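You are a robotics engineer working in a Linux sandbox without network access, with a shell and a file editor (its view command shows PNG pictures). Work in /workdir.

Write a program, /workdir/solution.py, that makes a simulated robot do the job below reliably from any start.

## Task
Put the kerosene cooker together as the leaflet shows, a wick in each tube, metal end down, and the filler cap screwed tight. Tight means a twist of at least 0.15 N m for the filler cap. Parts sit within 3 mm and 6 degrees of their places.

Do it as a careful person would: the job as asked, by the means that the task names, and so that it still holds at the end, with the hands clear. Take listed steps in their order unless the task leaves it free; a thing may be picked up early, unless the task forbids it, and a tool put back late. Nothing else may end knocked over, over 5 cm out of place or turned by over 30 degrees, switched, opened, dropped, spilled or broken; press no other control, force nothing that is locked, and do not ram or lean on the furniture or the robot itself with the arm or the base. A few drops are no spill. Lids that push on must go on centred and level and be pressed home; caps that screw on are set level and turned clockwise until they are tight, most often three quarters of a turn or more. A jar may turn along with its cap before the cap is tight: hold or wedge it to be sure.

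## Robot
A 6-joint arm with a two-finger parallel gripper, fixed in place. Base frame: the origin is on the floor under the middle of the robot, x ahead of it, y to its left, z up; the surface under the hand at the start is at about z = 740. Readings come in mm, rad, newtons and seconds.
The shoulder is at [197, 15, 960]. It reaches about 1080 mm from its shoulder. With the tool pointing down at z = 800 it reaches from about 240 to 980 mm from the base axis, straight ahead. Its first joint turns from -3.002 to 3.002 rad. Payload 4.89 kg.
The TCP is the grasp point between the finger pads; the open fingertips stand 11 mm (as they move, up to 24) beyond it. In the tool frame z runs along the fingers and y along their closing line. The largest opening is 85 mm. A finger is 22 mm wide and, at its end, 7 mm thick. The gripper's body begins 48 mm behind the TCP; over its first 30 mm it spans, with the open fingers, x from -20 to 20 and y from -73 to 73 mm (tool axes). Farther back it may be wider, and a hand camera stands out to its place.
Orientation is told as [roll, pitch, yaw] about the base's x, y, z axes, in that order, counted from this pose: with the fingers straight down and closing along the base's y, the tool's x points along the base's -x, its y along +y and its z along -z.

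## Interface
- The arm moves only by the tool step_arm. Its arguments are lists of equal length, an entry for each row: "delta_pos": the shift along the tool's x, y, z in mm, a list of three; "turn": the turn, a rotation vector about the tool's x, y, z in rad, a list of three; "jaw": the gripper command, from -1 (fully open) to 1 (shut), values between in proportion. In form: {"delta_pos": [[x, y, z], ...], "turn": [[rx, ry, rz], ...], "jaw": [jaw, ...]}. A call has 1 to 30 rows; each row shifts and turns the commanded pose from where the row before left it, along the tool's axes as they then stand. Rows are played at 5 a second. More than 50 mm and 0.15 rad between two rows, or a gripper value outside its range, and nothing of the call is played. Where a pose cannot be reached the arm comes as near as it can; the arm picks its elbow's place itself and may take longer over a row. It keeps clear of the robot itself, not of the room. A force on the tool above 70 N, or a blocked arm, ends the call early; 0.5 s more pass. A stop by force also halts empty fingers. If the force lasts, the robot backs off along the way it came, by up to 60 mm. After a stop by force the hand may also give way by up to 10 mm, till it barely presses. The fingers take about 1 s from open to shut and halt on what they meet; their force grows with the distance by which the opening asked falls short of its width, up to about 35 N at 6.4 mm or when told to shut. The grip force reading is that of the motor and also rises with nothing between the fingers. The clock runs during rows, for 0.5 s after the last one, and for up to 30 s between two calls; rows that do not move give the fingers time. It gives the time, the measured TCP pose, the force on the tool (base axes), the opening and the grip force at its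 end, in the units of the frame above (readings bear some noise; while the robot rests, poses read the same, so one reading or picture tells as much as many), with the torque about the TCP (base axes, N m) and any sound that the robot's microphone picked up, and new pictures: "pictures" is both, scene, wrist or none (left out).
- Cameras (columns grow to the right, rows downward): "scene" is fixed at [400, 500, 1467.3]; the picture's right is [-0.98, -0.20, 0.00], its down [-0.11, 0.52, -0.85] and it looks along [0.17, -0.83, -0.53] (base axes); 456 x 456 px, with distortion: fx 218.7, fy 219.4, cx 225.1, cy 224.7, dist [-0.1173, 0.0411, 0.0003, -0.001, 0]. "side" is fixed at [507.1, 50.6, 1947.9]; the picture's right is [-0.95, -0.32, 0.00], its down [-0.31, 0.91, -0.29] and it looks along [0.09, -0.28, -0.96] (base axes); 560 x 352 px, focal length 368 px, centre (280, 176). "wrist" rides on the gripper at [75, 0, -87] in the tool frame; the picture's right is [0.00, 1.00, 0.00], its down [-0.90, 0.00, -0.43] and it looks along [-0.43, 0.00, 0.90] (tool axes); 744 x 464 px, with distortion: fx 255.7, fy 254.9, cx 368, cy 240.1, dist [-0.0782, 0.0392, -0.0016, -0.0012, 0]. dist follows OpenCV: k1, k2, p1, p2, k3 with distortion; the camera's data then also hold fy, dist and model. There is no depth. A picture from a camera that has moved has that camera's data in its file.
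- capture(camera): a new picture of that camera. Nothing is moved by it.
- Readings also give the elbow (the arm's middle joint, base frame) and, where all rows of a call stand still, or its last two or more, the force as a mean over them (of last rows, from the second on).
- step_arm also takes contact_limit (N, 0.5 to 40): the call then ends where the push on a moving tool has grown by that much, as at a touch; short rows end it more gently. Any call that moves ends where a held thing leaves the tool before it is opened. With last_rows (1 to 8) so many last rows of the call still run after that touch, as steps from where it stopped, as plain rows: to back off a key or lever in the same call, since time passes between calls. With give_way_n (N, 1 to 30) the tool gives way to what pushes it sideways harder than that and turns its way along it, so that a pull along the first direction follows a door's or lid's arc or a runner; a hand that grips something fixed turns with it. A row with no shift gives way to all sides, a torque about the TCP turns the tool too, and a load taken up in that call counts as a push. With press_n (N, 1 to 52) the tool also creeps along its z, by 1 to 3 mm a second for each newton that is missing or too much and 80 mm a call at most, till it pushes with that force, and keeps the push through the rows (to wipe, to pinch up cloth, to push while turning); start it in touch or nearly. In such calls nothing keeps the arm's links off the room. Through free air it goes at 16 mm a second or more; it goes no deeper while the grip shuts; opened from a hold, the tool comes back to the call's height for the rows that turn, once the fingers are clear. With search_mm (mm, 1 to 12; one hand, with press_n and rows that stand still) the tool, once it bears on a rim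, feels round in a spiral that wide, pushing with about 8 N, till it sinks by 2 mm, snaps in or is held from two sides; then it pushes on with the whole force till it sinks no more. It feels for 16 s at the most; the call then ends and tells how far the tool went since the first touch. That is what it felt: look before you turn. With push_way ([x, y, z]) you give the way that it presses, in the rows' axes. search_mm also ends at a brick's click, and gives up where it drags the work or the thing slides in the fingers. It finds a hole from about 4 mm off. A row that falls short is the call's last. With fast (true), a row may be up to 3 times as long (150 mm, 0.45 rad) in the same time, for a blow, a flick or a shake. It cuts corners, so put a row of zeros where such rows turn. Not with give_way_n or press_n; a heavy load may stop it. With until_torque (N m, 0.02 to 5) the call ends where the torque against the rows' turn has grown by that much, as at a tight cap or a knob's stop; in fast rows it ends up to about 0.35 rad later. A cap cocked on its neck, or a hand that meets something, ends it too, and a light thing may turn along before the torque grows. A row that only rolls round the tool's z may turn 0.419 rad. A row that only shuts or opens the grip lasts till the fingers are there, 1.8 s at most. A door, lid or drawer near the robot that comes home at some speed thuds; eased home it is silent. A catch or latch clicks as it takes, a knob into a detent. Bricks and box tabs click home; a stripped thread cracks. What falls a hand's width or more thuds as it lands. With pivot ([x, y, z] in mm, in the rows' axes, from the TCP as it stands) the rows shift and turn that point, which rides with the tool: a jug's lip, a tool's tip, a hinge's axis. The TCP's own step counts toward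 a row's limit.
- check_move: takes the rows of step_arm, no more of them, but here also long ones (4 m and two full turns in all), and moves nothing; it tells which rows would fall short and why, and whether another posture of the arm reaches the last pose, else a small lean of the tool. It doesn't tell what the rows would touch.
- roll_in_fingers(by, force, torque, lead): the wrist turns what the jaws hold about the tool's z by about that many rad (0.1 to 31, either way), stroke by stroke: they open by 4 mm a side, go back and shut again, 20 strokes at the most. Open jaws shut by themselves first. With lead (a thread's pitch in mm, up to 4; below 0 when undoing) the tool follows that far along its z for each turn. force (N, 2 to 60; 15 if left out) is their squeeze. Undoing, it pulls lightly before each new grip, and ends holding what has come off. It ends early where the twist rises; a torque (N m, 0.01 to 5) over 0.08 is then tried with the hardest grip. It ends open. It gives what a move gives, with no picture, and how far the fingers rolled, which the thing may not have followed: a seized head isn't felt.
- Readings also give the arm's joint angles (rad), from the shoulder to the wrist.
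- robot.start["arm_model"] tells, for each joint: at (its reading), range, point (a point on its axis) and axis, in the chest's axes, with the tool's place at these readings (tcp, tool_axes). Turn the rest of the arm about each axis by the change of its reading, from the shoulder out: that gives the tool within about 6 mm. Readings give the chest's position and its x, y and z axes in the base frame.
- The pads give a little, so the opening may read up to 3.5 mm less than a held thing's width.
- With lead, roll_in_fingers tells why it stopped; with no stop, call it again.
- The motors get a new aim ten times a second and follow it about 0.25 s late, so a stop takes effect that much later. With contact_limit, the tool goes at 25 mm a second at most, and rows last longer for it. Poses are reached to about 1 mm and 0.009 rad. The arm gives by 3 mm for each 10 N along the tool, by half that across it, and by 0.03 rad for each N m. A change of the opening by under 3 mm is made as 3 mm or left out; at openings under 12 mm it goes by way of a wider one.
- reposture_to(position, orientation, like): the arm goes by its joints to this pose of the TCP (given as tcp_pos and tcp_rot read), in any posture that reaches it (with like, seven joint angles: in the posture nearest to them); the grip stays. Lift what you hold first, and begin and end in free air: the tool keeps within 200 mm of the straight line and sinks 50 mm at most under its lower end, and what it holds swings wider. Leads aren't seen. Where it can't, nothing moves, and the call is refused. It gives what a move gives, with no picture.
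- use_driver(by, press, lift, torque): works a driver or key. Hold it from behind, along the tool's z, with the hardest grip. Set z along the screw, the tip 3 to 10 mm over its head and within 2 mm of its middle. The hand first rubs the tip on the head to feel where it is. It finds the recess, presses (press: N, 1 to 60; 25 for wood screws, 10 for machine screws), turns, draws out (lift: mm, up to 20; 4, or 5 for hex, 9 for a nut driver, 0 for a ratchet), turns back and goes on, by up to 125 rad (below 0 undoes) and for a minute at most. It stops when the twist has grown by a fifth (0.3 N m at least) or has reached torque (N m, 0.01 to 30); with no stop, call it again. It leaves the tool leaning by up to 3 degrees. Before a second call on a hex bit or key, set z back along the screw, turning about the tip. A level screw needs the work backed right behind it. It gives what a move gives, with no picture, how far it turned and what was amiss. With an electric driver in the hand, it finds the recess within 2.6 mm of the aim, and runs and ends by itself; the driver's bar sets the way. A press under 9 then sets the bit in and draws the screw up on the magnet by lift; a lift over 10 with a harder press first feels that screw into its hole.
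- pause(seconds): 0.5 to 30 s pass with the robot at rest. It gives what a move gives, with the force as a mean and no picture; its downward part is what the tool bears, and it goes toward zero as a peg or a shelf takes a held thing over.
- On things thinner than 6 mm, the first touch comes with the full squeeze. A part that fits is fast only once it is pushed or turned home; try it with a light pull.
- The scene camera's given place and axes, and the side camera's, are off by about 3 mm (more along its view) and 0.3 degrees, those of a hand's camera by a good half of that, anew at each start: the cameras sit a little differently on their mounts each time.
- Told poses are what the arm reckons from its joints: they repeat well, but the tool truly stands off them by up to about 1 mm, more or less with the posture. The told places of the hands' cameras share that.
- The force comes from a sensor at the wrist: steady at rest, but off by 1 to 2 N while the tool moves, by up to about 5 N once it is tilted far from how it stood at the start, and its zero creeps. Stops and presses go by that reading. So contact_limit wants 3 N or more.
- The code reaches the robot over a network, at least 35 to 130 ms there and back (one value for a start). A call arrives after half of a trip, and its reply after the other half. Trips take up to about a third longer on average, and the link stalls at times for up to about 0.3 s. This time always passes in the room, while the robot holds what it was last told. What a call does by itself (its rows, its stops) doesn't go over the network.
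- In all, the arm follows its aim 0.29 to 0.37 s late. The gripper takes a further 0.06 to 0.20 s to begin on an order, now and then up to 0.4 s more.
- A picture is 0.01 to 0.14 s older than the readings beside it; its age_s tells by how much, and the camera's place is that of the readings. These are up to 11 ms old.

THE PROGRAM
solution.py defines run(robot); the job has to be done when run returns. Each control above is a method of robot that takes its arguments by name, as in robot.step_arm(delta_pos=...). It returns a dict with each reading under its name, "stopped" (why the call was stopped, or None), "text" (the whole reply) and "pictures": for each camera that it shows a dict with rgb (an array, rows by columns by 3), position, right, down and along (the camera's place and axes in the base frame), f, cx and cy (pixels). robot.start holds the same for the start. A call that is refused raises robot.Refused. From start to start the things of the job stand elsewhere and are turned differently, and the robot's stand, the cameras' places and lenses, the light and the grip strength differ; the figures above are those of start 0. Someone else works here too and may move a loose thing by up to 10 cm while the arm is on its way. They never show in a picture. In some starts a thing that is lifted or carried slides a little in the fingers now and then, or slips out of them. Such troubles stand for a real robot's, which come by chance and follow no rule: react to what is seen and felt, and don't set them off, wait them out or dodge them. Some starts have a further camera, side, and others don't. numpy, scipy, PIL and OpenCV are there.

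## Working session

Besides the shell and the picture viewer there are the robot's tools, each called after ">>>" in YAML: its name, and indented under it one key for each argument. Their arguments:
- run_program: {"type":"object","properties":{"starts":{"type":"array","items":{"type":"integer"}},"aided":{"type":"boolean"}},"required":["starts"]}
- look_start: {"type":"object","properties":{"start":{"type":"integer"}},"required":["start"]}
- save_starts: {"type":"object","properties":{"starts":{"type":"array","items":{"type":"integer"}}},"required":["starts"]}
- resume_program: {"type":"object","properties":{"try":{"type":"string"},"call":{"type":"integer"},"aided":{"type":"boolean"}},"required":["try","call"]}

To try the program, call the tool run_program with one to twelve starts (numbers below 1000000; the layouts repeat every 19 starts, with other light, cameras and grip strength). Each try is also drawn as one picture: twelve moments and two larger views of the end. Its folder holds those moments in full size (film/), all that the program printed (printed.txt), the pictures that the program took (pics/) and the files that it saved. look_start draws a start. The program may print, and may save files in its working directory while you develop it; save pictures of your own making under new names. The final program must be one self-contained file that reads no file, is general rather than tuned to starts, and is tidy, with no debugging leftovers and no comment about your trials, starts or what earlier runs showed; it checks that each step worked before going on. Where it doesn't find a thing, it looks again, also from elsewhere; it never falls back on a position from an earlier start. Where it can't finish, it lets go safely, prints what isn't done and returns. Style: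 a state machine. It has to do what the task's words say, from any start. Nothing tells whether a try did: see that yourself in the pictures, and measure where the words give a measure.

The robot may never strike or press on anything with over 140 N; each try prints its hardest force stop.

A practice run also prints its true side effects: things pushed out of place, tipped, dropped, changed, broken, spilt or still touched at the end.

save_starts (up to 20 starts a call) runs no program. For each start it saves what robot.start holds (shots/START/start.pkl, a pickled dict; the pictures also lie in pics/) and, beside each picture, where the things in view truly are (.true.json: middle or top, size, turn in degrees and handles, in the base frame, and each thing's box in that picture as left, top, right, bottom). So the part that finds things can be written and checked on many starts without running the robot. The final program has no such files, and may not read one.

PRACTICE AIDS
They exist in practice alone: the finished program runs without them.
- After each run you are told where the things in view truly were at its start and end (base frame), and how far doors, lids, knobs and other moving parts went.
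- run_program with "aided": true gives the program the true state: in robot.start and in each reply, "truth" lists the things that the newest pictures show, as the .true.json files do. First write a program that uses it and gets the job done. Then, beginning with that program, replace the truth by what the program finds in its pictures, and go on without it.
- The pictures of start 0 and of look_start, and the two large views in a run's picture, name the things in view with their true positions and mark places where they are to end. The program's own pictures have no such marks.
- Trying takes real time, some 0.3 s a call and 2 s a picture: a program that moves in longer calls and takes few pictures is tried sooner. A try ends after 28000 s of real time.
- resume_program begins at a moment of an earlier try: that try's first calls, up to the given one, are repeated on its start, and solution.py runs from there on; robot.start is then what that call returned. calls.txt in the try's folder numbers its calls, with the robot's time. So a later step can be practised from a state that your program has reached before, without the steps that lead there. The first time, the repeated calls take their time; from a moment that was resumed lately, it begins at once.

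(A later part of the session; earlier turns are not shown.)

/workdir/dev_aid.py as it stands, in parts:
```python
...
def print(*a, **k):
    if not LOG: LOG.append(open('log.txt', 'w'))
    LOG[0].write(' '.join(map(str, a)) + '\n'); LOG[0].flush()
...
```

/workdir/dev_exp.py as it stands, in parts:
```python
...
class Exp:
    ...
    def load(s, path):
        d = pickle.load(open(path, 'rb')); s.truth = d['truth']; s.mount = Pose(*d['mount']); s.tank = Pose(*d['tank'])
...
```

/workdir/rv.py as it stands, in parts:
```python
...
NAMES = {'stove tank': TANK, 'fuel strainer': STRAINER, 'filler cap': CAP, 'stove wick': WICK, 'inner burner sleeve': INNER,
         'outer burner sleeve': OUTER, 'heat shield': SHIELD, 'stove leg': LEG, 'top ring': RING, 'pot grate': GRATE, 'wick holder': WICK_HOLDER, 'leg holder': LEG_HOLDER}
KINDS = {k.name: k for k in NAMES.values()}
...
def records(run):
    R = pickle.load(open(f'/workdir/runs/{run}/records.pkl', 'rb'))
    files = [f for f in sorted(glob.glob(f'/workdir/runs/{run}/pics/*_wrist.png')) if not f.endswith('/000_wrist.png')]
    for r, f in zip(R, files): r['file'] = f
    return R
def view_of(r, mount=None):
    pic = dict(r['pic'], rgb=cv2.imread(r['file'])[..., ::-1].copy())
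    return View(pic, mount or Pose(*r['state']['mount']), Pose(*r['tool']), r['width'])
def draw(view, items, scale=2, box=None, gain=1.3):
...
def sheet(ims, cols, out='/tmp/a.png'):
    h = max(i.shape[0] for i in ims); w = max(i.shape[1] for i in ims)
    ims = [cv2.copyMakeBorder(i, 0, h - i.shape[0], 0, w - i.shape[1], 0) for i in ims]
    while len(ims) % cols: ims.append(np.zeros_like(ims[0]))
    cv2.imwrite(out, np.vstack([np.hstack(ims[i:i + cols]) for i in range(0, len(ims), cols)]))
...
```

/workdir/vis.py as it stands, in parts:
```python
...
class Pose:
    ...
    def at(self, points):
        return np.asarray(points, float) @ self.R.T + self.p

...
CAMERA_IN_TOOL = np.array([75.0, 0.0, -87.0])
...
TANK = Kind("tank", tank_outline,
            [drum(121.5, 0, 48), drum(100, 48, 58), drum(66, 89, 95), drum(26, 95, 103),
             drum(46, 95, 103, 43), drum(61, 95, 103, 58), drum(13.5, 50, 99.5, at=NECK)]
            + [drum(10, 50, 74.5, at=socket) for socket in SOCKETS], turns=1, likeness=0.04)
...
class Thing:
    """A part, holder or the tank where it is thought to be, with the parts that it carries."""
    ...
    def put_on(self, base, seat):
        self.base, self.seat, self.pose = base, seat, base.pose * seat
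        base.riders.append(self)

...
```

```bash
cd /workdir; awk '$1>=222 && $1<=295 || $1=="!"' runs/013_start3/log.txt | cut -c1-200; echo; awk '$1>=234 && $1<=330' runs/013_start13/log.txt | cut -c1-200
```

```text
 222  497.9 locate q 0.67 n 177 sx 0.1 d [0.  0.1 0.9] r [ 0. -0.  0.] | true-fit [-1.3  0.7 -3.3] tilt 0 (0.0) z [740.0, 820.0]
 225  503.1 down p [ 393.  -322.1  828.6] F [0.  0.3 0.7] w 23.5 g 0.0 err [ 0.1  0.5 -0.9]
 226  504.6 shut p [ 393.  -322.   828.6] F [-0.1  0.5  0.6] w 4.0 g 17.0
 227  506.2 carry cost 330.31 roll 0.73
   ! call 228 step_arm stopped in row 5: the held thing left the tool; the commanded pose is now the measured one
 228  508.1 !! the outer sleeve slipped out p [ 392.3 -321.2 1026.1] F [-0.3  0.2  0.4] w 0.0 g 16.2
 235  521.3 found outer sleeve at [ 365.5 -361.4  742.9] by [-69.3 -63.   -0.4]
 235  521.3 choose outer sleeve cost 336.85 lean 0.0 roll -0.01
 238  532.6 locate q 0.87 n 176 sx 0.1 d [-0.3  0.2  0.3] r [-0.  0.  0.] | true-fit [-0.2  1.2 -3.2] tilt 0 (0.0) z [740.0, 820.0]
 240  536.6 down p [ 406.9 -337.9  829.8] F [-0.4 -0.6  0.5] w 24.4 g 0.0 err [ 0.3 -0.6  0.4]
 241  538.5 shut p [ 406.9 -337.9  829.5] F [-0.3 -0.5  0.6] w 4.0 g 16.6
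 242  540.1 carry cost 336.46 roll 0.84
 245  546.0 in hand q 0.27 n 125 sx 0.9 d [-5.  0.  0.] r [ 0.4 -1.2 -0.1] | true-fit [-0.   4.3 -5.7] tilt 1 (1.2) z [930.0, 1012.0]
 245  546.0 tank q 0.34 n 383 sx 0.1 d [-0.9 -0.8 -0. ] r [-0.   0.  -0.5] | true-fit [-0.2  1.3 -3.9] tilt 0 (0.0) z [740.0, 843.0]
 248  548.8 in hand q 0.39 n 131 sx 0.9 d [-1.  -0.7 -0.7] r [ 1.5 -0.3 -0.2] | true-fit [ 0.8  0.9 -6.6] tilt 0 (1.7) z [922.0, 1003.0]
 248  548.8 tank q 0.17 n 384 sx 0.2 d [-1.3 -1.5 -0. ] r [ 0.  -0.   0.1] | true-fit [ 1.1  2.8 -4.4] tilt 0 (0.0) z [740.0, 843.0]
 248  548.8 !! the tank was not where it was seen p [ 726.5 -209.7 1014.1] F [0.1 0.  0. ] w 4.0 g 17.1
 270  590.4 found tank at [ 679.6 -219.5  742.3] by [ 0.4  0.9 -0.8]
 270  590.4 carry cost 397.54 roll -0.02
 273  606.0 in hand q 0.34 n 135 sx 0.9 d [2.  0.  0.5] r [-0.3 -0.4 -0.1] | true-fit [  2.8   2.3 -13.8] tilt 5 (0.7) z [917.0, 1005.0]
 273  606.0 tank q 0.76 n 396 sx 0.1 d [-0.2  0.1  0. ] r [-0.  0. -0.] | true-fit [-0.4  0.4 -2.8] tilt 0 (0.0) z [740.0, 843.0]
 276  608.8 in hand q 0.34 n 135 sx 0.9 d [-0.5 -0.4  0.1] r [ 0.2 -0.3  0. ] | true-fit [  2.4   2.9 -14.3] tilt 5 (0.6) z [908.0, 996.0]
 276  608.8 tank q 0.75 n 395 sx 0.1 d [-0.  -0.1 -0. ] r [-0.   0.   0.1] | true-fit [-0.4  0.5 -2.8] tilt 0 (0.0) z [740.0, 843.0]
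 279  618.4 lowered p [ 700.9 -179.2  933.5] F [ 0.4 -0.1  1. ] w 4.0 g 16.3 off [-2.4 -0.7  8.7]
 280  619.8 lowered p [ 700.3 -178.5  932.6] F [0.8 0.5 1. ] w 4.0 g 16.8 off [-3.3 -0.5  7.9]
 280  619.8 !! the outer sleeve did not go in p [ 700.3 -178.5  932.6] F [0.8 0.5 1. ] w 4.0 g 16.8
 282  623.3 in hand q 0.35 n 133 sx 0.9 d [-0.8  0.1  0. ] r [ 0.4 -0.4  0.1] | true-fit [  2.1   1.  -11.6] tilt 2 (0.3) z [921.0, 1005.0]
 282  623.3 tank q 0.82 n 380 sx 0.1 d [ 0.2  0.2 -0. ] r [-0.   0.  -0.1] | true-fit [-0.6  0.3 -2.8] tilt 0 (0.0) z [740.0, 843.0]
 286  627.2 in hand q 0.39 n 134 sx 0.9 d [-2.2  2.3  1.8] r [-1.6 -1.  -0.1] | true-fit [-0.   0.3 -9.7] tilt 3 (1.7) z [911.0, 996.0]
 286  627.2 tank q 0.80 n 390 sx 0.1 d [-0.2 -0.   0. ] r [-0.  0. -0.] | true-fit [-0.4  0.3 -2.8] tilt 0 (0.0) z [740.0, 843.0]
 291  639.1 lowered p [ 702.2 -178.4  933.5] F [-0.6  0.5  0.5] w 4.0 g 16.8 off [0.2 0.5 8. ]
 292  640.5 lowered p [ 701.3 -178.   932.5] F [-0.3  0.1  1. ] w 4.0 g 17.0 off [-0.4  0.5  7. ]
 293  658.0 searched p [ 699.  -177.7  931.6] F [-0.4  1.6  7.1] w 4.0 g 16.6 off [-2.6  0.6  5.7] text None
 293  658.0 !! the outer sleeve did not go in p [ 699.  -177.7  931.6] F [-0.4  1.6  7.1] w 4.0 g 16.6
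 295  661.6 in hand q 0.65 n 136 sx 0.8 d [-3.4  3.   2.2] r [-2.3 -1.4 -0.1] | true-fit [-2.1 -1.3 -6.4] tilt 1 (2.9) z [922.0, 1004.0]
 295  661.6 tank q 0.83 n 367 sx 0.1 d [ 0.1 -0.2 -0. ] r [-0.  0.  0.] | true-fit [-0.6  0.6 -2.8] tilt 0 (0.0) z [740.0, 843.0]

 234  537.9 shut p [ 500.2 -416.7  828.6] F [0.3 0.2 0. ] w 3.9 g 35.4
 235  539.4 carry cost 321.12 roll 0.08
 238  545.1 in hand q 0.59 n 134 sx 0.9 d [-0.3 -0.3 -0.2] r [-0.8 -0.5  0. ] | true-fit [-0.5 -0.1 -1.9] tilt 0 (0.9) z [936.0, 1016.0]
 238  545.1 tank q 0.25 n 401 sx 0.1 d [ 1.5 -2.4  0. ] r [-0.   0.   0.1] | true-fit [-0.5  2.5 -3.5] tilt 0 (0.0) z [740.0, 843.0]
 241  547.8 in hand q 0.61 n 134 sx 0.9 d [ 0.7  0.  -0.3] r [-0.1  0.3 -0.1] | true-fit [ 0.6 -0.1 -1.8] tilt 1 (0.5) z [925.0, 1007.0]
 241  547.8 tank q 0.11 n 403 sx 0.3 d [0.2 0.4 0. ] r [ 0.  -0.  -0.3] | true-fit [-0.7  2.  -5.1] tilt 0 (0.0) z [740.0, 843.0]
 241  547.8 !! the tank was not where it was seen p [ 774.3 -329.6 1015. ] F [ 0.3  0.6 -1. ] w 3.9 g 35.8
 263  590.4 found tank at [ 804.1 -291.7  741.7] by [-0.5  1.8 -0.5]
 263  590.4 carry cost 393.53 roll -0.08
 266  605.9 in hand q 0.33 n 138 sx 0.9 d [ 2.3 -0.  -0.1] r [-0.5 -0.1 -0.2] | true-fit [  2.2  -1.7 -10.1] tilt 2 (0.7) z [921.0, 1005.0]
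 266  605.9 tank q 0.75 n 396 sx 0.1 d [-0.5  0.  -0. ] r [ 0.  -0.  -0.2] | true-fit [ 0.4  0.6 -2.2] tilt 0 (0.0) z [740.0, 843.0]
 269  608.6 in hand q 0.35 n 137 sx 0.9 d [-0.9  0.8 -0.4] r [-0.7 -0.4 -0.1] | true-fit [  1.6  -1.8 -10. ] tilt 2 (1.1) z [913.0, 998.0]
 269  608.6 tank q 0.73 n 398 sx 0.1 d [ 0.1 -0.2 -0. ] r [ 0. -0. -0.] | true-fit [ 0.4  0.8 -2.2] tilt 0 (0.0) z [740.0, 843.0]
 274  620.7 lowered p [ 782.3 -331.6  931.6] F [-0.2  0.7  0.2] w 3.9 g 35.4 off [-1.2  0.2  6.9]
 275  622.0 lowered p [ 782.2 -331.9  931.2] F [-2.   1.1  1.8] w 3.9 g 35.0 off [-1.2 -0.1  6.5]
 275  622.0 !! the outer sleeve did not go in p [ 782.2 -331.9  931.2] F [-2.   1.1  1.8] w 3.9 g 35.0
 277  625.5 in hand q 0.35 n 134 sx 0.9 d [-1.9 -1.7  1.5] r [ 1.2 -0.8 -0. ] | true-fit [ 0.9 -0.1 -8.2] tilt 3 (1.5) z [921.0, 1007.0]
 277  625.5 tank q 0.75 n 391 sx 0.1 d [0.1 0.2 0. ] r [ 0.  -0.  -0.2] | true-fit [ 0.2  0.7 -2.2] tilt 0 (0.0) z [740.0, 843.0]
 279  627.2 in hand q 0.44 n 133 sx 0.8 d [-1.7 -0.7  0.6] r [ 0.4 -0.8 -0. ] | true-fit [ 0.   0.5 -7.7] tilt 2 (0.8) z [915.0, 999.0]
 279  627.2 tank q 0.67 n 391 sx 0.1 d [-0.1 -0.1 -0. ] r [ 0.  -0.   0.1] | true-fit [ 0.3  0.8 -2.2] tilt 0 (0.0) z [740.0, 843.0]
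 283  638.0 lowered p [ 782.4 -331.9  932.1] F [ 1.1 -0.5 -0.4] w 3.9 g 35.3 off [ 0.5 -0.5  6.4]
 284  639.4 lowered p [ 781.8 -332.4  931.3] F [0.2 0.3 0.7] w 3.9 g 35.4 off [ 0.4 -0.9  5.7]
 285  655.1 searched p [ 781.1 -332.3  930.4] F [1.7 0.  0.9] w 3.9 g 35.8 off [-2.8 -1.4  4.8] text stopped in row 3: it sank and bears again, or is held from two sides; the commanded pose is now the
 285  655.1 !! the outer sleeve did not go in p [ 781.1 -332.3  930.4] F [1.7 0.  0.9] w 3.9 g 35.8
 287  658.6 in hand q 0.44 n 135 sx 0.8 d [-0.5 -0.4  0.6] r [ 0.3 -0.6  0. ] | true-fit [ 1.8  0.2 -6.3] tilt 1 (1.1) z [927.0, 1009.0]
 287  658.6 tank q 0.73 n 370 sx 0.1 d [-0.1  0.  -0. ] r [ 0. -0.  0.] | true-fit [ 0.4  0.8 -2.2] tilt 0 (0.0) z [740.0, 843.0]
 290  661.3 in hand q 0.41 n 137 sx 0.9 d [-0.6  0.5 -0. ] r [-0.2 -0.4  0. ] | true-fit [ 1.2  0.5 -5.9] tilt 0 (0.4) z [920.0, 1001.0]
 290  661.3 tank q 0.74 n 368 sx 0.1 d [-0.1  0.1  0. ] r [ 0. -0.  0.] | true-fit [ 0.5  0.7 -2.2] tilt 0 (0.0) z [740.0, 843.0]
 293  670.7 lowered p [ 778.3 -330.9  937.4] F [0.5 0.1 0.6] w 3.9 g 35.2 off [-4.  -1.  11.3]
 294  672.0 lowered p [ 778.3 -331.1  936.6] F [ 1.  -0.2 -1. ] w 3.9 g 35.5 off [-3.8 -1.3 10.4]
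 294  672.0 !! the outer sleeve did not go in p [ 778.3 -331.1  936.6] F [ 1.  -0.2 -1. ] w 3.9 g 35.5
 296  675.3 in hand q 0.46 n 137 sx 0.9 d [-0.1  0.2  0.1] r [-0.1 -0.1 -0. ] | true-fit [ 1.1  0.1 -5.3] tilt 1 (0.1) z [928.0, 1009.0]
 296  675.3 tank q 0.77 n 348 sx 0.1 d [ 0.1 -0.   0. ] r [ 0. -0. -0.] | true-fit [ 0.4  0.7 -2.2] tilt 0 (0.0) z [740.0, 843.0]
 299  678.2 in hand q 0.41 n 137 sx 0.9 d [-0.1  0.1  0.3] r [-0.1  0.  -0. ] | true-fit [ 0.8 -0.1 -6.1] tilt 0 (0.3) z [919.0, 1000.0]
 299  678.2 tank q 0.74 n 393 sx 0.1 d [ 0.3 -0.3 -0. ] r [ 0. -0.  0.] | true-fit [ 0.1  1.  -2.2] tilt 0 (0.0) z [740.0, 843.0]
 302  688.0 lowered p [ 783.  -333.3  930.5] F [0.3 0.5 0.3] w 3.9 g 35.9 off [-0.   0.2  4.3]
 303  689.3 lowered p [ 782.9 -333.4  930.5] F [-0.1  0.4  0.3] w 3.9 g 35.6 off [-0.1 -0.1  4.2]
 303  689.3 !! the outer sleeve did not go in p [ 782.9 -333.4  930.5] F [-0.1  0.4  0.3] w 3.9 g 35.6
 305  692.8 in hand q 0.45 n 137 sx 0.9 d [-1.1  0.2  0.1] r [-0.2 -0.6  0. ] | true-fit [ 0.8  0.2 -6.1] tilt 1 (0.7) z [928.0, 1009.0]
 305  692.8 tank q 0.73 n 398 sx 0.1 d [ 0.1 -0.1 -0. ] r [ 0. -0.  0.] | true-fit [ 0.   1.1 -2.2] tilt 0 (0.0) z [740.0, 843.0]
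 308  695.5 in hand q 0.45 n 137 sx 0.8 d [-1.2 -0.3  0.2] r [ 0.  -0.7 -0.1] | true-fit [-0.5  0.4 -5.6] tilt 1 (1.0) z [919.0, 1002.0]
 308  695.5 tank q 0.70 n 393 sx 0.1 d [-0.1  0.  -0. ] r [ 0.  -0.  -0.1] | true-fit [ 0.1  1.  -2.2] tilt 0 (0.0) z [740.0, 843.0]
 311  705.5 lowered p [ 782.7 -330.9  931.6] F [ 0.7 -1.4  0.3] w 3.9 g 35.7 off [0.4 1.2 4.4]
 312  706.9 lowered p [ 782.5 -331.4  930.6] F [-1.5 -1.9  1.3] w 3.9 g 35.7 off [0.7 0.5 3.3]
 312  706.9 !! the outer sleeve did not go in p [ 782.5 -331.4  930.6] F [-1.5 -1.9  1.3] w 3.9 g 35.7
 314  710.4 in hand q 0.43 n 138 sx 0.8 d [-0.7 -0.6  0.5] r [ 0.5 -0.8  0. ] | true-fit [-0.5  1.  -5.3] tilt 1 (1.3) z [928.0, 1011.0]
 314  710.4 tank q 0.73 n 398 sx 0.1 d [-0.3  0.1 -0. ] r [ 0.  -0.  -0.1] | true-fit [ 0.5  1.  -2.2] tilt 0 (0.0) z [740.0, 843.0]
 317  713.1 in hand q 0.62 n 139 sx 0.8 d [ 1.  -1.7  1.2] r [ 1.2  1.  -0. ] | true-fit [ 0.9  1.7 -3.2] tilt 2 (1.8) z [918.0, 1003.0]
 317  713.1 tank q 0.79 n 340 sx 0.1 d [ 0.2 -0.1  0. ] r [ 0.  -0.  -0.1] | true-fit [ 0.3  1.1 -2.2] tilt 0 (0.0) z [740.0, 843.0]
 321  724.3 lowered p [ 780.8 -335.3  930.1] F [1.4 0.9 0.6] w 3.9 g 34.8 off [ 0.5 -3.1  2.6]
 322  724.3 in hand q 0.50 n 141 sx 0.8 d [ 2.5 -0.2  0.3] r [0.3 1.3 0. ] | true-fit [ 2.7  1.1 -3.1] tilt 2 (1.4) z [835.0, 918.0]
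 322  724.3 tank q 0.62 n 315 sx 0.1 d [-0.7  0.4  0. ] r [ 0.  -0.   0.1] | true-fit [ 0.9  0.6 -2.2] tilt 0 (0.0) z [740.0, 843.0]
 322  724.3 confirm p [ 780.8 -335.3  930.1] F [1.4 0.9 0.6] w 3.9 g 34.8 off [-1.2 -3.3  2.5] tilt 1.4
 325  727.5 tank q 0.57 n 565 sx 0.1 d [ 0.4 -0.4  0. ] r [ 0.  -0.   0.1] | true-fit [ 0.6  1.  -2.2] tilt 0 (0.0) z [740.0, 843.0]
 325  727.5 check q 0.60 n 173 sx 0.6 d [-1.9  0.5  0.3] r [0.7 1.  0. ] | true-fit [ 1.8 -0.  -1.9] tilt 0 (1.2) z [835.0, 915.0]
 325  727.5 choose heat shield cost 355.69 lean 0.0 roll -0.05
 328  737.6 locate q 0.57 n 227 sx 0.1 d [-1.3  0.5  0.8] r [-0. -0.  0.] | true-fit [ 0.7 -0.2 -1.8] tilt 0 (0.0) z [740.0, 830.0]
```

```bash
cd /workdir; cat >> rv.py <<'EOF'
def world(r):
    s = r['state']; P = lambda p: None if p is None else Pose(*p)
    T = [Thing(KINDS[n], P(p)) for n, p, _, _ in s['things']]
    for t, (n, p, seat, base) in zip(T, s['things']):
        if base is not None: t.put_on(T[base], P(seat)); t.pose = P(p)
    tank = next((t for t in T if t.kind is TANK), None)
    return T, tank, None if s['part'] is None else T[s['part']]
def others_of(T, thing): return [t for t in T if t is not thing and t.base is not thing]
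def rec_at(run, n, k=0): return [r for r in records(run) if r['n'] == n][k]
def true_of(r, thing, pose=None):
    c = (pose or thing.pose).at(thing.kind.height / 2 * Z)
    L = [t for t in r['truth'] if NAMES.get(t['name']) is thing.kind]
    return min(L, key=lambda t: np.linalg.norm(t['centre'] - c)) if L else None
def show(pairs, cols=2, scale=1.3, box=None, plain=False):
    ims = []
    for run, n in pairs:
        r = rec_at(run, n); T, tank, part = world(r); v = view_of(r)
        items = [] if plain else [(t, t.pose, others_of(T, t)) for t in (tank, part) if t]
        ims.append(draw(v, items, scale, box))
    sheet(ims, cols)
EOF
python3 -c "
from rv import *
show([('013_start13',238),('013_start13',266),('013_start3',245),('013_start3',273)])"
```

```text
(no output)
```

View /tmp/a.png

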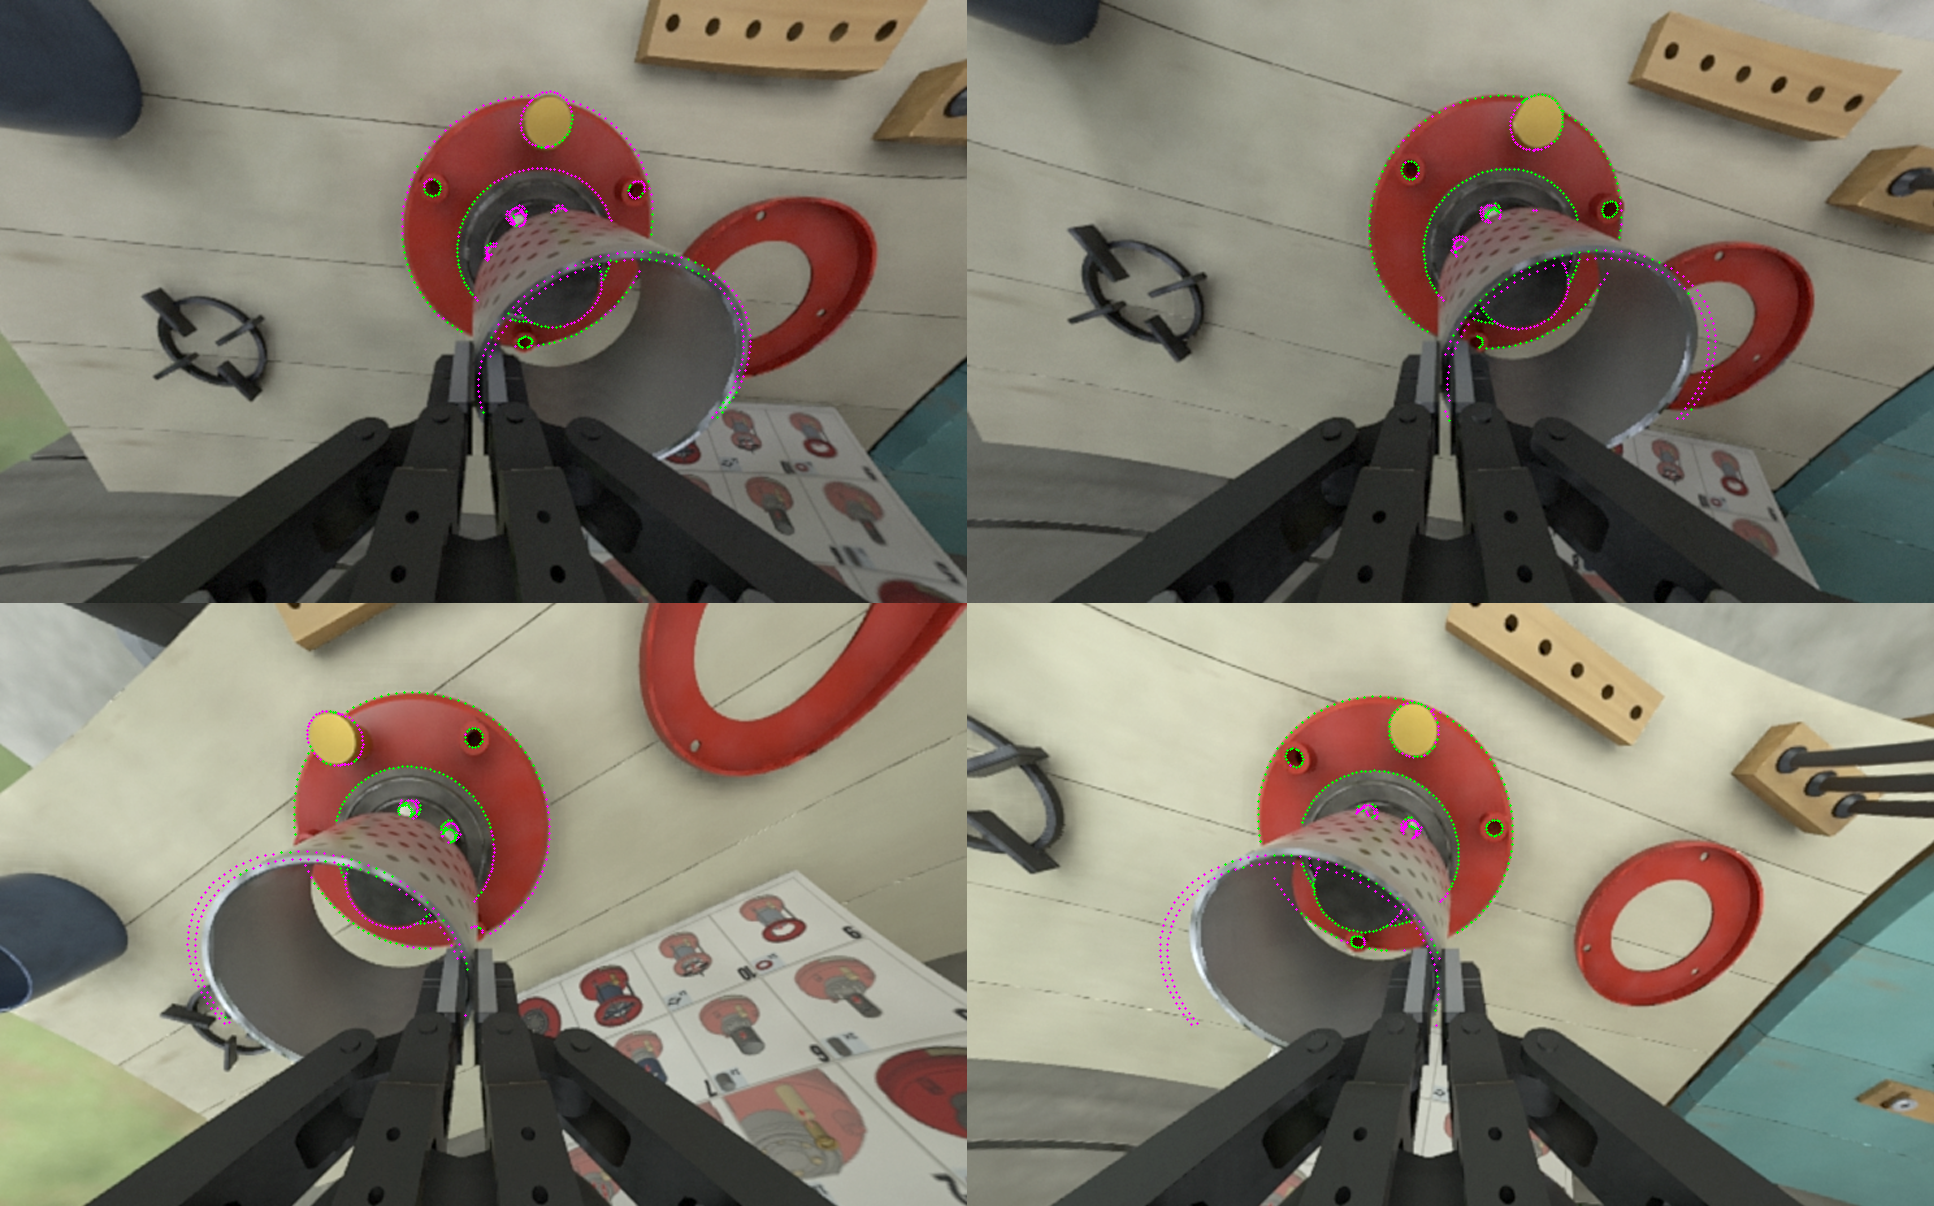

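```bash
cd /workdir; awk '$1>=205 && $1<=241' runs/013_start13/log.txt | cut -c1-170; python3 -c "
from rv import *
for r in records('013_start13'):
    if 200<r['n']<270:
        T,tank,part=world(r); t=true_of(r,tank); print(r['n'],r['by'],tank.pose.p,np.degrees(tank.pose.tilt).round(2),t and t['centre'], r['pic'].get('age_s'), np.array(r['pic']['position'])-Pose(*r['tool']).at(CAMERA_IN_TOOL))"
```

```text
 207  485.8 tank q 0.67 n 513 sx 0.1 d [-0.  -0.1 -0. ] r [-0.  -0.  -0.1] | true-fit [ 0.6  0.9 -2.7] tilt 0 (0.0) z [740.0, 843.0]
 207  485.8 check q 0.95 n 32 sx 0.8 d [-0.  -0.1  0.1] r [-0.  0. -0.] | true-fit [ 1.  -0.3 -2.3] tilt 0 (0.0) z [795.0, 857.0]
 207  485.8 choose inner sleeve cost 30.05 lean 0.3 roll -0.09
 210  494.6 locate q 0.86 n 70 sx 0.3 d [-1.4  1.2 -0. ] r [-0. -0.  0.] | true-fit [ 3.  -1.  -0.3] tilt 0 (0.0) z [740.0, 824.0]
 213  500.1 down p [ 826.8 -575.9  818.1] F [-0.6  0.9 -0.3] w 76.8 g 0.1 err [-0.7 -0.7  0. ]
 214  501.8 shut p [ 826.7 -575.6  818.7] F [-0.5  0.6 -0.1] w 55.9 g 37.5
 215  503.3 carry cost 0.0 roll -0.03
 218  510.6 in hand q 0.60 n 39 sx 0.6 d [1.5 0.4 0.2] r [-0.9 -0.2  0.2] | true-fit [ 4.1 -2.6 -0.1] tilt 0 (1.2) z [871.0, 956.0]
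 218  510.6 tank q 0.69 n 435 sx 0.1 d [-0.9  0.5  0. ] r [ 0.  -0.   0.2] | true-fit [ 1.4  0.3 -2.7] tilt 0 (0.0) z [740.0, 843.0]
 221  513.4 in hand q 0.69 n 38 sx 0.6 d [-1.6 -0.6  0.1] r [ 0.3 -0.7  0. ] | true-fit [ 3.1 -1.9  0. ] tilt 1 (1.1) z [862.0, 948.0]
 221  513.4 tank q 0.67 n 444 sx 0.1 d [0.1 0.1 0. ] r [ 0.  -0.   0.1] | true-fit [ 1.3  0.2 -2.7] tilt 0 (0.0) z [740.0, 843.0]
 223  517.9 lowered p [ 798.4 -287.4  914.8] F [-0.5  1.5  0.1] w 55.9 g 38.0 off [-0.   0.1 -0.2]
 224  517.9 in hand q 0.73 n 38 sx 0.5 d [-0.3 -0.4  0.2] r [ 0.3  0.1 -0. ] | true-fit [ 2.2 -0.7  0.1] tilt 2 (0.5) z [835.0, 921.0]
 224  517.9 tank q 0.63 n 421 sx 0.1 d [ 0.2 -0.2  0. ] r [ 0. -0.  0.] | true-fit [ 1.1  0.4 -2.8] tilt 0 (0.0) z [740.0, 843.0]
 224  517.9 confirm p [ 798.4 -287.4  914.8] F [-0.5  1.5  0.1] w 55.9 g 38.0 off [ 0.1 -0.2 -0.5] tilt 0.0
 227  521.1 tank q 0.44 n 517 sx 0.1 d [0.2 0.3 0. ] r [-0.   0.   0.1] | true-fit [ 1.   0.1 -2.9] tilt 0 (0.0) z [740.0, 843.0]
 227  521.1 check q 0.37 n 70 sx 1.0 d [-1.   2.4 -0.8] r [ 0.2 -0.3 -0. ] | true-fit [ 2.1 -3.2 -1.5] tilt 0 (0.0) z [835.0, 919.0]
 227  521.1 choose outer sleeve cost 332.21 lean 0.0 roll 0.07
 230  531.2 locate q 0.55 n 178 sx 0.1 d [-1.3 -0.1 -0.2] r [-0.  0. -0.] | true-fit [ 1.2  0.6 -1.3] tilt 0 (0.0) z [740.0, 820.0]
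 233  536.2 down p [ 500.1 -416.8  828.5] F [0.  0.3 0. ] w 24.4 g 0.0 err [-0.3 -0.3  1. ]
 234  537.9 shut p [ 500.2 -416.7  828.6] F [0.3 0.2 0. ] w 3.9 g 35.4
 235  539.4 carry cost 321.12 roll 0.08
 238  545.1 in hand q 0.59 n 134 sx 0.9 d [-0.3 -0.3 -0.2] r [-0.8 -0.5  0. ] | true-fit [-0.5 -0.1 -1.9] tilt 0 (0.9) z [936.0, 1016.0]
 238  545.1 tank q 0.25 n 401 sx 0.1 d [ 1.5 -2.4  0. ] r [-0.   0.   0.1] | true-fit [-0.5  2.5 -3.5] tilt 0 (0.0) z [740.0, 843.0]
 241  547.8 in hand q 0.61 n 134 sx 0.9 d [ 0.7  0.  -0.3] r [-0.1  0.3 -0.1] | true-fit [ 0.6 -0.1 -1.8] tilt 1 (0.5) z [925.0, 1007.0]
 241  547.8 tank q 0.11 n 403 sx 0.3 d [0.2 0.4 0. ] r [ 0.  -0.  -0.3] | true-fit [-0.7  2.  -5.1] tilt 0 (0.0) z [740.0, 843.0]
 241  547.8 !! the tank was not where it was seen p [ 774.3 -329.6 1015. ] F [ 0.3  0.6 -1. ] w 3.9 g 35.8
201 aim [ 803.45 -291.69  742.17] 0.0 [804.0, -291.0, 791.0] 0.027 [-0.94 -0.29  0.35]
204 confirm [ 803.44 -291.76  742.17] 0.0 [804.0, -291.0, 791.0] 0.023 [-0.86 -0.51  0.25]
207 check [ 803.44 -291.76  742.17] 0.0 [804.0, -291.0, 791.0] 0.038 [-0.76 -0.71  0.15]
210 locate [ 803.42 -291.86  742.17] 0.0 [804.0, -291.0, 791.0] 0.03 [-1.19 -0.26  0.35]
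218 aim [ 803.42 -291.86  742.17] 0.0 [804.0, -291.0, 791.0] 0.028 [-1.28 -0.51  0.03]
221 aim [ 802.55 -291.32  742.17] 0.0 [804.0, -291.0, 791.0] 0.031 [-1.   -0.56  0.35]
224 confirm [ 802.65 -291.21  742.17] 0.0 [804.0, -291.0, 791.0] 0.048 [-1.07 -0.35  0.18]
227 check [ 802.85 -291.42  742.17] 0.0 [804.0, -291.0, 791.0] 0.033 [-1.07  0.05  0.38]
230 locate [ 803.05 -291.07  742.17] 0.0 [804.0, -291.0, 791.0] 0.048 [-0.75 -0.41  0.68]
238 aim [ 803.05 -291.07  742.17] 0.0 [804.0, -291.0, 791.0] 0.029 [-0.96 -0.29  0.2 ]
241 aim [ 804.54 -293.46  742.17] 0.0 [804.0, -291.0, 791.0] 0.032 [-1.06 -0.26  0.26]
243 look_from [ 804.54 -293.46  742.17] 0.0 [804.0, -291.0, 791.0] 0.022 [-0.87 -0.45  0.33]
245 look_from [ 804.54 -293.46  742.17] 0.0 [804.0, -291.0, 791.0] 0.035 [-0.95 -0.68  0.5 ]
247 look_from [ 804.54 -293.46  742.17] 0.0 [804.0, -291.0, 791.0] 0.037 [-0.89 -0.65  0.45]
249 look_from [ 804.54 -293.46  742.17] 0.0 [804.0, -291.0, 791.0] 0.027 [-0.99 -0.65  0.48]
251 look_from [ 804.54 -293.46  742.17] 0.0 [804.0, -291.0, 791.0] 0.052 [-1.07 -0.58  0.4 ]
253 look_from [ 804.54 -293.46  742.17] 0.0 [804.0, -291.0, 791.0] 0.034 [-1.08 -0.44  0.4 ]
255 look_from [ 804.54 -293.46  742.17] 0.0 [804.0, -291.0, 791.0] 0.049 [-1.1  -0.56  0.13]
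257 look_from [ 804.54 -293.46  742.17] 0.0 [804.0, -291.0, 791.0] 0.031 [-1.16 -0.73  0.1 ]
259 look_from [ 804.54 -293.46  742.17] 0.0 [804.0, -291.0, 791.0] 0.036 [-0.6  -0.54  0.25]
261 look_from [ 804.54 -293.46  742.17] 0.0 [804.0, -291.0, 791.0] 0.028 [-0.85 -0.57  0.35]
263 look_from [ 804.54 -293.46  742.17] 0.0 [804.0, -291.0, 791.0] 0.033 [-1.19 -0.44  0.15]
266 aim [ 804.09 -291.67  741.67] 0.0 [804.0, -291.0, 791.0] 0.04 [-1.06 -0.66  0.33]
269 aim [ 803.55 -291.63  741.67] 0.0 [804.0, -291.0, 791.0] 0.025 [-0.92 -0.77  0.26]
```

```bash
cd /workdir; awk '$1>=366 && $1<=445' runs/013_start10/log.txt | cut -c1-190; echo; awk '$1>=455 && $1<=478' runs/013_start13/log.txt | cut -c1-190; echo;  awk '$1>=398 && $1<=495' runs/013_start7/log.txt | cut -c1-190
```

```text
 366  821.7 in hand q 0.51 n 86 sx 0.6 d [ 0.1 -0.2 -0.1] r [-0.  0. -0.] | true-fit [ 0.7  0.3 -0.9] tilt 1 (0.1) z [797.0, 953.0]
 366  821.7 tank q 0.47 n 149 sx 0.2 d [-0.3 -0.2 -0. ] r [ 0.  -0.  -0.1] | true-fit [ 2.1  0.2 -1. ] tilt 0 (0.0) z [740.0, 843.0]
 366  821.7 confirm p [ 672.8 -422.2  930.4] F [ 0.4 -1.1  0. ] w 14.0 g 24.1 off [ 1.2 -0.1  0.4] tilt 0.1
 369  825.4 tank q 0.59 n 445 sx 0.1 d [1.2 0.1 0. ] r [0.  0.  0.3] | true-fit [ 0.8  0.1 -1. ] tilt 0 (0.0) z [740.0, 843.0]
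 369  825.4 check q 0.65 n 108 sx 0.5 d [0.3 0.5 0. ] r [ 0.3 -0.   0. ] | true-fit [-0.1 -0.3 -0.6] tilt 0 (0.3) z [797.0, 953.0]
 369  825.4 choose top ring cost 15.53 lean 0.0 roll -0.46
 372  839.9 locate q 0.73 n 198 sx 0.1 d [-0.6  0.8 -0.7] r [0.  0.  0.1] | true-fit [ 1.9 -1.2 -1. ] tilt 0 (0.0) z [740.0, 758.0]
 375  845.1 down p [970.5 -36.  762.8] F [-0.3  0.   0. ] w 63.9 g 0.0 err [-0.2 -0.3 -0.1]
 376  847.5 shut p [970.7 -35.3 767.2] F [-1.   1.9  7.6] w 4.4 g 21.5
 378  851.0 !! the fingers missed the top ring p [970.3 -36.  800.4] F [ 0.  -0.1 -1.1] w 63.9 g 0.1
 384  863.9 found top ring at [ 999.8 -147.2  741.2] by [  3.7 -22.4   0.2]
 384  863.9 choose top ring cost 19.15 lean 0.0 roll -0.82
 387  876.4 locate q 0.77 n 186 sx 0.1 d [-0.1  0.4 -0.2] r [0. 0. 0.] | true-fit [ 1.4 -1.2 -1. ] tilt 0 (0.0) z [740.0, 758.0]
 392  884.0 down p [948.5 -69.5 762.8] F [ 0.9 -0.6 -1.2] w 63.9 g 0.0 err [ 0.2  0.3 -0.2]
 393  886.0 shut p [948.5 -68.6 767.4] F [-0.2 -1.2  0.8] w 2.8 g 19.9
 395  889.1 !! the fingers missed the top ring p [948.5 -69.5 799.6] F [ 0.5 -0.8 -0.6] w 63.9 g 0.0
 401  902.5 found top ring at [1008.6 -166.5  740.9] by [  8.9 -19.6  -0.1]
 401  902.5 choose top ring cost 20.67 lean 0.0 roll -0.78
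 404  915.1 locate q 0.75 n 180 sx 0.1 d [-0.5  0.2 -0.1] r [0.  0.  0.1] | true-fit [ 1.9 -0.7 -0.8] tilt 0 (0.0) z [740.0, 758.0]
 406  919.2 down p [960.9 -86.5 763. ] F [ 0.1 -1.1 -0.2] w 63.9 g 0.0 err [0.5 0.4 0.2]
 407  921.9 shut p [961.2 -86.7 767.2] F [-0.8 -0.3  6.6] w 2.8 g 19.4
 409  925.4 !! the fingers missed the top ring p [960.2 -86.4 799.5] F [ 0.4  0.  -0.8] w 63.9 g 0.0
 415  938.8 found top ring at [1017.6 -187.4  741.1] by [  9.4 -21.2   0.3]
 415  938.8 choose top ring cost 87.67 lean 0.0 roll -1.14
 418  951.0 locate q 0.74 n 179 sx 0.1 d [-0.5  0.5  0.1] r [0.  0.  0.1] | true-fit [ 2.  -1.1 -1.1] tilt 0 (0.0) z [740.0, 758.0]
 420  955.0 down p [ 947.3 -125.4  762.1] F [ 0.2 -0.4 -0.6] w 63.9 g 0.0 err [-0.4  0.1 -1. ]
 421  957.4 shut p [ 947.9 -125.   767.5] F [-1.1  0.7  9.5] w 2.8 g 19.1
 423  960.9 !! the fingers missed the top ring p [ 947.6 -125.   798.7] F [ 0.3  0.  -0.4] w 64.9 g 0.0
 429  974.8 found top ring at [1036.3 -198.2  741. ] by [ 19.2 -11.2  -0.2]
 429  974.8 choose top ring cost 404.54 lean 0.0 roll 1.18
 432  990.6 locate q 0.75 n 180 sx 0.1 d [-0.1  0.3  0.3] r [ 0.   0.  -0.1] | true-fit [ 0.9 -1.2 -1.3] tilt 0 (0.0) z [740.0, 758.0]
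 434  994.7 down p [ 944.6 -200.2  766. ] F [-0.2 -0.7 -0.3] w 64.9 g 0.0 err [ 1.1 -0.7  2.8]
 435  996.8 shut p [ 944.7 -199.4  767.3] F [-0.4 -0.5  7.7] w 3.2 g 19.5
 437 1000.3 !! the fingers missed the top ring p [ 944.3 -199.1  799.3] F [ 0.1 -0.7 -0.1] w 63.9 g 0.0
 443 1010.7 found top ring at [1059.2 -200.1  740.9] by [23.1 -2.2 -0.3]
 443 1010.7 !! the top ring is out of reach p [ 894.4 -168.7 1040.2] F [-0.3 -0.4 -0.9] w 63.9 g 0.1

 456  991.6 lowered p [ 697.8 -326.5  929.2] F [-0.6  0.9 -0.3] w 14.0 g 38.6 off [-0.3 -0.1 -0.1]
 457  991.6 in hand q 0.81 n 68 sx 1.0 d [-0.1  0.1  0. ] r [-0.1 -0.1  0. ] | true-fit [ 3.2 -0.7 -2.3] tilt 1 (0.2) z [797.0, 954.0]
 457  991.6 tank q 0.54 n 250 sx 0.2 d [ 0.1 -0.  -0. ] r [0. 0. 0.] | true-fit [ 1.7  0.6 -2.9] tilt 0 (0.0) z [740.0, 843.0]
 457  991.6 confirm p [ 697.8 -326.5  929.2] F [-0.6  0.9 -0.3] w 14.0 g 38.6 off [-0.3  0.1 -0.1] tilt 0.25
 460  995.0 tank q 0.60 n 791 sx 0.1 d [-0.  -0.1 -0. ] r [ 0.   0.  -0.3] | true-fit [ 1.8  0.7 -2.9] tilt 0 (0.0) z [740.0, 843.0]
 460  995.0 check q 0.71 n 109 sx 0.5 d [0.5 0.4 0. ] r [ 0.2 -0.5 -0. ] | true-fit [ 1.9 -0.2 -2.4] tilt 0 (0.5) z [797.0, 953.0]
 460  995.0 choose top ring cost 397.99 lean 0.0 roll 0.99
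 463 1008.4 locate q 0.71 n 178 sx 0.1 d [-1.3  0.5 -0.1] r [ 0. -0.  0.] | true-fit [ 0.4  0.  -3.7] tilt 0 (0.0) z [740.0, 758.0]
 466 1013.4 down p [ 960.4 -138.1  765.2] F [-0.4  0.2 -0.3] w 63.7 g 0.0 err [-0.3 -0.1 -0.5]
 467 1015.5 shut p [ 961.  -137.8  768.6] F [-0.7  0.7  5.1] w 2.8 g 34.7
 469 1019.0 !! the fingers missed the top ring p [ 960.3 -137.8  802.1] F [-0.1  0.4 -0.6] w 63.9 g 0.0
 475 1029.3 found top ring at [1070.8 -102.9  743.3] by [21.2  9.1 -0.4]
 475 1029.3 !! the top ring is out of reach p [ 905.7  -95.8 1041.9] F [-0.8 -0.2 -0.2] w 63.9 g 0.1

 398  862.1 locate q 0.71 n 185 sx 0.1 d [-0.4  1.6 -0.2] r [-0.  0.  0.] | true-fit [-0.4  0.9  3.1] tilt 0 (0.0) z [740.0, 758.0]
 401  867.2 down p [969.8  36.4 758.5] F [ 0.  -0.7  0.9] w 63.9 g 0.1 err [-0.1  0.2 -0.4]
 405  874.3 shut p [969.7  36.4 761.2] F [-0.9 -0.4  5.2] w 50.0 g 19.1
 406  876.0 carry cost 1.14 roll -0.44
 409  883.3 in hand q 0.54 n 115 sx 0.2 d [-1.   0.7 -0.4] r [ 0.1  0.8 -0.5] | true-fit [-0.4  0.4  2.1] tilt 0 (1.1) z [966.0, 985.0]
 409  883.3 tank q 0.38 n 376 sx 0.1 d [-2.7  3.2 -0. ] r [-0.   0.   0.7] | true-fit [ 1.1 -1.1  3.3] tilt 0 (0.5) z [740.0, 843.0]
 414  888.3 in hand q 0.59 n 115 sx 0.2 d [-0.2 -0.1 -0.1] r [ 0.   0.2 -0.1] | true-fit [-0.3 -0.   1.9] tilt 1 (0.3) z [953.0, 977.0]
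 414  888.3 tank q 0.22 n 365 sx 0.2 d [-0.3  1.  -0. ] r [0.  0.  0.8] | true-fit [ 1.4 -2.1  3.3] tilt 0 (0.8) z [740.0, 843.0]
 414  888.3 !! the tank was not where it was seen p [788.4 -92.1 978.4] F [-0.2 -0.5 -1.6] w 49.6 g 19.4
 458 1005.0 found tank at [ 803.7 -185.2  736.5] by [ 1.8 -2.2  0.2]
 458 1005.0 carry cost 1.19 roll -0.43
 462 1035.5 in hand q 0.53 n 115 sx 0.4 d [-0.1  0.   0.4] r [-0.2  0.1 -0.2] | true-fit [-1.   0.5  2.3] tilt 1 (0.6) z [961.0, 984.0]
 462 1035.5 tank q 0.50 n 504 sx 0.1 d [-0.6 -0.   0. ] r [-0.  -0.   0.5] | true-fit [-0.1  1.2  3. ] tilt 0 (0.0) z [740.0, 843.0]
 463 1037.2 !! the hand met something p [793.6 -55.7 977. ] F [ 0.1 -0.4 -1.5] w 49.6 g 19.2
 485 1093.3 found tank at [ 804.  -185.4  736.4] by [ 0.9 -0.2 -0. ]
 485 1093.3 carry cost 1.11 roll -0.42
 488 1116.7 in hand q 0.55 n 115 sx 0.4 d [-0.1 -0.3 -0.1] r [ 0.2 -0.9 -0.1] | true-fit [-1.   0.1  1.1] tilt 1 (0.5) z [959.0, 983.0]
 488 1116.7 tank q 0.47 n 496 sx 0.1 d [-1.  -0.1  0. ] r [-0.  -0.   0.4] | true-fit [0.  1.5 3.1] tilt 0 (0.0) z [740.0, 843.0]
 489 1118.4 !! the hand met something p [794.9 -56.  976.6] F [ 0.5 -1.8 -1.7] w 49.6 g 19.0
```

```bash
cd /workdir; awk '$1>=412 && $1<=452' runs/013_start16/log.txt | cut -c1-190; sed -n 427,436p runs/013_start16/calls.txt | cut -c1-260; ls runs/013_start16 runs/013_start16/film; python3 -c "
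from rv import *
r=rec_at('013_start16',428); T,tank,part=world(r)
for t in T:
    if not t.base: print(t.kind.name,t.pose.p,np.degrees(t.pose.yaw).round())
"
```

```text
 413  888.7 lowered p [ 743.9 -353.3  929.3] F [-0.4 -0.5  1.1] w 13.9 g 42.8 off [-0.1 -0.4  1.5]
 414  888.7 in hand q 0.84 n 66 sx 1.0 d [-0.8  0.1 -0. ] r [-0.  -0.2 -0. ] | true-fit [ 0.5 -0.1 -2.1] tilt 1 (0.6) z [797.0, 953.0]
 414  888.7 tank q 0.63 n 160 sx 0.3 d [0.3 0.2 0. ] r [0. 0. 0.] | true-fit [ 1.2 -1.  -0.9] tilt 0 (0.0) z [740.0, 843.0]
 414  888.7 confirm p [ 743.9 -353.3  929.3] F [-0.4 -0.5  1.1] w 13.9 g 42.8 off [ 0.3 -0.4  1.7] tilt 0.48
 417  892.5 tank q 0.71 n 626 sx 0.1 d [ 0.1 -0.6 -0. ] r [0.  0.  0.1] | true-fit [ 1.1 -0.4 -0.9] tilt 0 (0.0) z [740.0, 843.0]
 417  892.5 check q 0.46 n 109 sx 0.5 d [-0.2  0.2  0.2] r [-0. -0. -0.] | true-fit [ 1.2 -0.6 -0.6] tilt 0 (0.0) z [797.0, 953.0]
 417  892.5 !! the top ring is out of reach p [ 744.  -353.2  997.2] F [-0.6 -0.4 -0.1] w 23.8 g 0.0
 421  910.9 drawn in p [ 946.8 -131.   774.4] F [-0.7 -0.3  0. ] w 0.0 g 34.4 pull [-39.4 -24.2   0. ]
 428  925.4 found top ring at [1075.4  -49.4  740.8] by [38.8 24.6 -0.7]
 428  925.4 !! the top ring is out of reach p [ 910.2  -64.7 1038.8] F [-0.3  0.4  0.7] w 0.0 g 35.0
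 432  942.4 drawn in p [ 976.5 -114.1  781.7] F [-3.4 -0.6  3.9] w 0.0 g 34.7 pull [-38.8 -23.9   0. ]
 439  957.0 found top ring at [1076.4  -48.8  740.8] by [39.8 24.5  0.1]
 439  957.0 !! the top ring is out of reach p [ 907.6  -63.  1039.7] F [-0.3  0.2  0.1] w 0.0 g 34.3
 443  975.3 drawn in p [ 945.9 -129.   774.6] F [-0.6 -0.3 -0.3] w 0.0 g 34.7 pull [-39.8 -24.5   0. ]
 450  989.8 found top ring at [1076.4  -48.8  740.7] by [39.8 24.6 -0.1]
 450  989.8 !! the top ring is out of reach p [ 906.7  -63.3 1039.7] F [-0.4  0.5  0.3] w 0.0 g 35.0
427 925.4 s step_arm
428 925.5 s capture
429 928.8 s step_arm
430 939.3 s step_arm
431 940.4 s step_arm
432 942.4 s step_arm
433 943.5 s step_arm
434 949.5 s step_arm
435 949.5 s capture
436 953.1 s step_arm
runs/013_start16:
calls.txt
film
film.png
log.txt
pics
printed.txt
records.pkl
solution.py

runs/013_start16/film:
00_0s.png
01_24s.png
02_90s.png
03_114s.png
04_221s.png
05_279s.png
06_394s.png
07_492s.png
08_693s.png
09_857s.png
10_1132s.png
11_1217s.png
tank [ 834.87 -296.62  740.38] 34.0
top ring [1036.55  -74.01  741.44] 102.0
wick holder [ 761.07 -105.39  740.06] 42.0
leg holder [932.29  88.29 741.16] 54.0
grate [ 611.75 -737.38  740.52] 10.0
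```

```bash
cd /workdir; cat /tmp/dry.py; python3 - <<'EOF'
import pickle, numpy as np
np.set_printoptions(precision=1, suppress=True, linewidth=200)
s=pickle.load(open('/workdir/shots/0/start.pkl','rb'))
m=s['arm_model']
for k in m: print(k, np.array(m[k]))
print(s['elbow'], s.keys())
EOF
```

```text
# kinematic dry run of the first states with recorded pictures is not possible; check planner timing instead
import sys,time; sys.path.insert(0,'/workdir')
from solution import *
import solution
class Stub:
    start = pickle.load(open('/workdir/shots/0/start.pkl', 'rb'))
R=pickle.load(open('/workdir/runs/012_start16/records.pkl','rb'))
j=Dev(Stub()); b=j.bench
seen={}
for r in R[:8]:
    for t in r['truth']:
        if t['name'] in NAMES: seen[(t['name'],tuple(t['centre']))]=t
for t in seen.values():
    k=NAMES[t['name']]; th=Thing(k,upright([*t['centre'][:2],t['foot_top_z'][0]],np.radians(t['yaw']-(0 if k is WICK_HOLDER else 90)))); b.things.append(th)
    if k is TANK: b.tank=th
for th in b.things:
    if th.kind is TANK: th.place(th.pose.shifted([float(sys.argv[1]),float(sys.argv[2]),0]))
j.log=lambda tag,**k: print(tag,{a:round(float(v),2) for a,v in k.items()},'%.1fs'%(time.process_time()-t0))
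while j.to_do:
    if not b.loose(j.to_do[0]): j.to_do.pop(0); continue
    t0=time.process_time(); st=j.choose()
    if st!=j.approach: print('FAIL',j.trouble); j.to_do.pop(0); continue
    j.part.take_off(); j.part.put_on(b.tank,j.seat); j.to_do.pop(0)
at [-1.5  0.1  0.   1.7  1.8  1.6 -1.5]
range [[-3.   3. ]
 [-1.7  2. ]
 [ 0.   0. ]
 [ 0.   2.9]
 [-1.2  4.8]
 [-3.   3. ]
 [-3.1  3.1]]
point [[  60.     0.     0. ]
 [ 197.1   15.5    0. ]
 [ 197.1   15.5    0. ]
 [  71.8  -42.4  422.8]
 [ 114.8 -422.2  335.7]
 [ 241.  -407.9  335.7]
 [ 252.2 -507.2  235.7]]
axis [[ 0.   0.   1. ]
 [ 1.   0.1  0. ]
 [ 0.   0.   0. ]
 [ 1.   0.1  0. ]
 [-1.  -0.1  0. ]
 [-0.1  1.  -0. ]
 [ 0.  -0.  -1. ]]
slides [False False False False False False False]
tcp [ 252.3 -507.3   93.7]
tool_axes [[-1. -0. -0.]
 [-0.  1. -0.]
 [ 0. -0. -1.]]
[72.0, -41.9, 1383.0] dict_keys(['stopped', 'text', 'time_s', 'tcp_pos', 'tcp_rot', 'ft_force', 'torque', 'grip_width', 'grasp_force', 'joint angles', 'elbow', 'chest position', 'chest axes', 'pictures', 'arm_model'])
```

View /workdir/runs/013_start13/film/10_1139s.png

```text
The path /workdir/runs/013_start13/film/10_1139s.png does not exist. Please provide a valid path.
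```

```bash
cd /workdir; ls runs/013_start13/film runs/013_start10/film
```

```text
runs/013_start10/film:
00_0s.png
01_26s.png
02_88s.png
03_120s.png
04_152s.png
05_284s.png
06_355s.png
07_495s.png
08_612s.png
09_756s.png
10_1043s.png
11_1151s.png

runs/013_start13/film:
00_0s.png
01_43s.png
02_90s.png
03_136s.png
04_226s.png
05_324s.png
06_403s.png
07_570s.png
08_707s.png
09_973s.png
10_1140s.png
11_1280s.png
```

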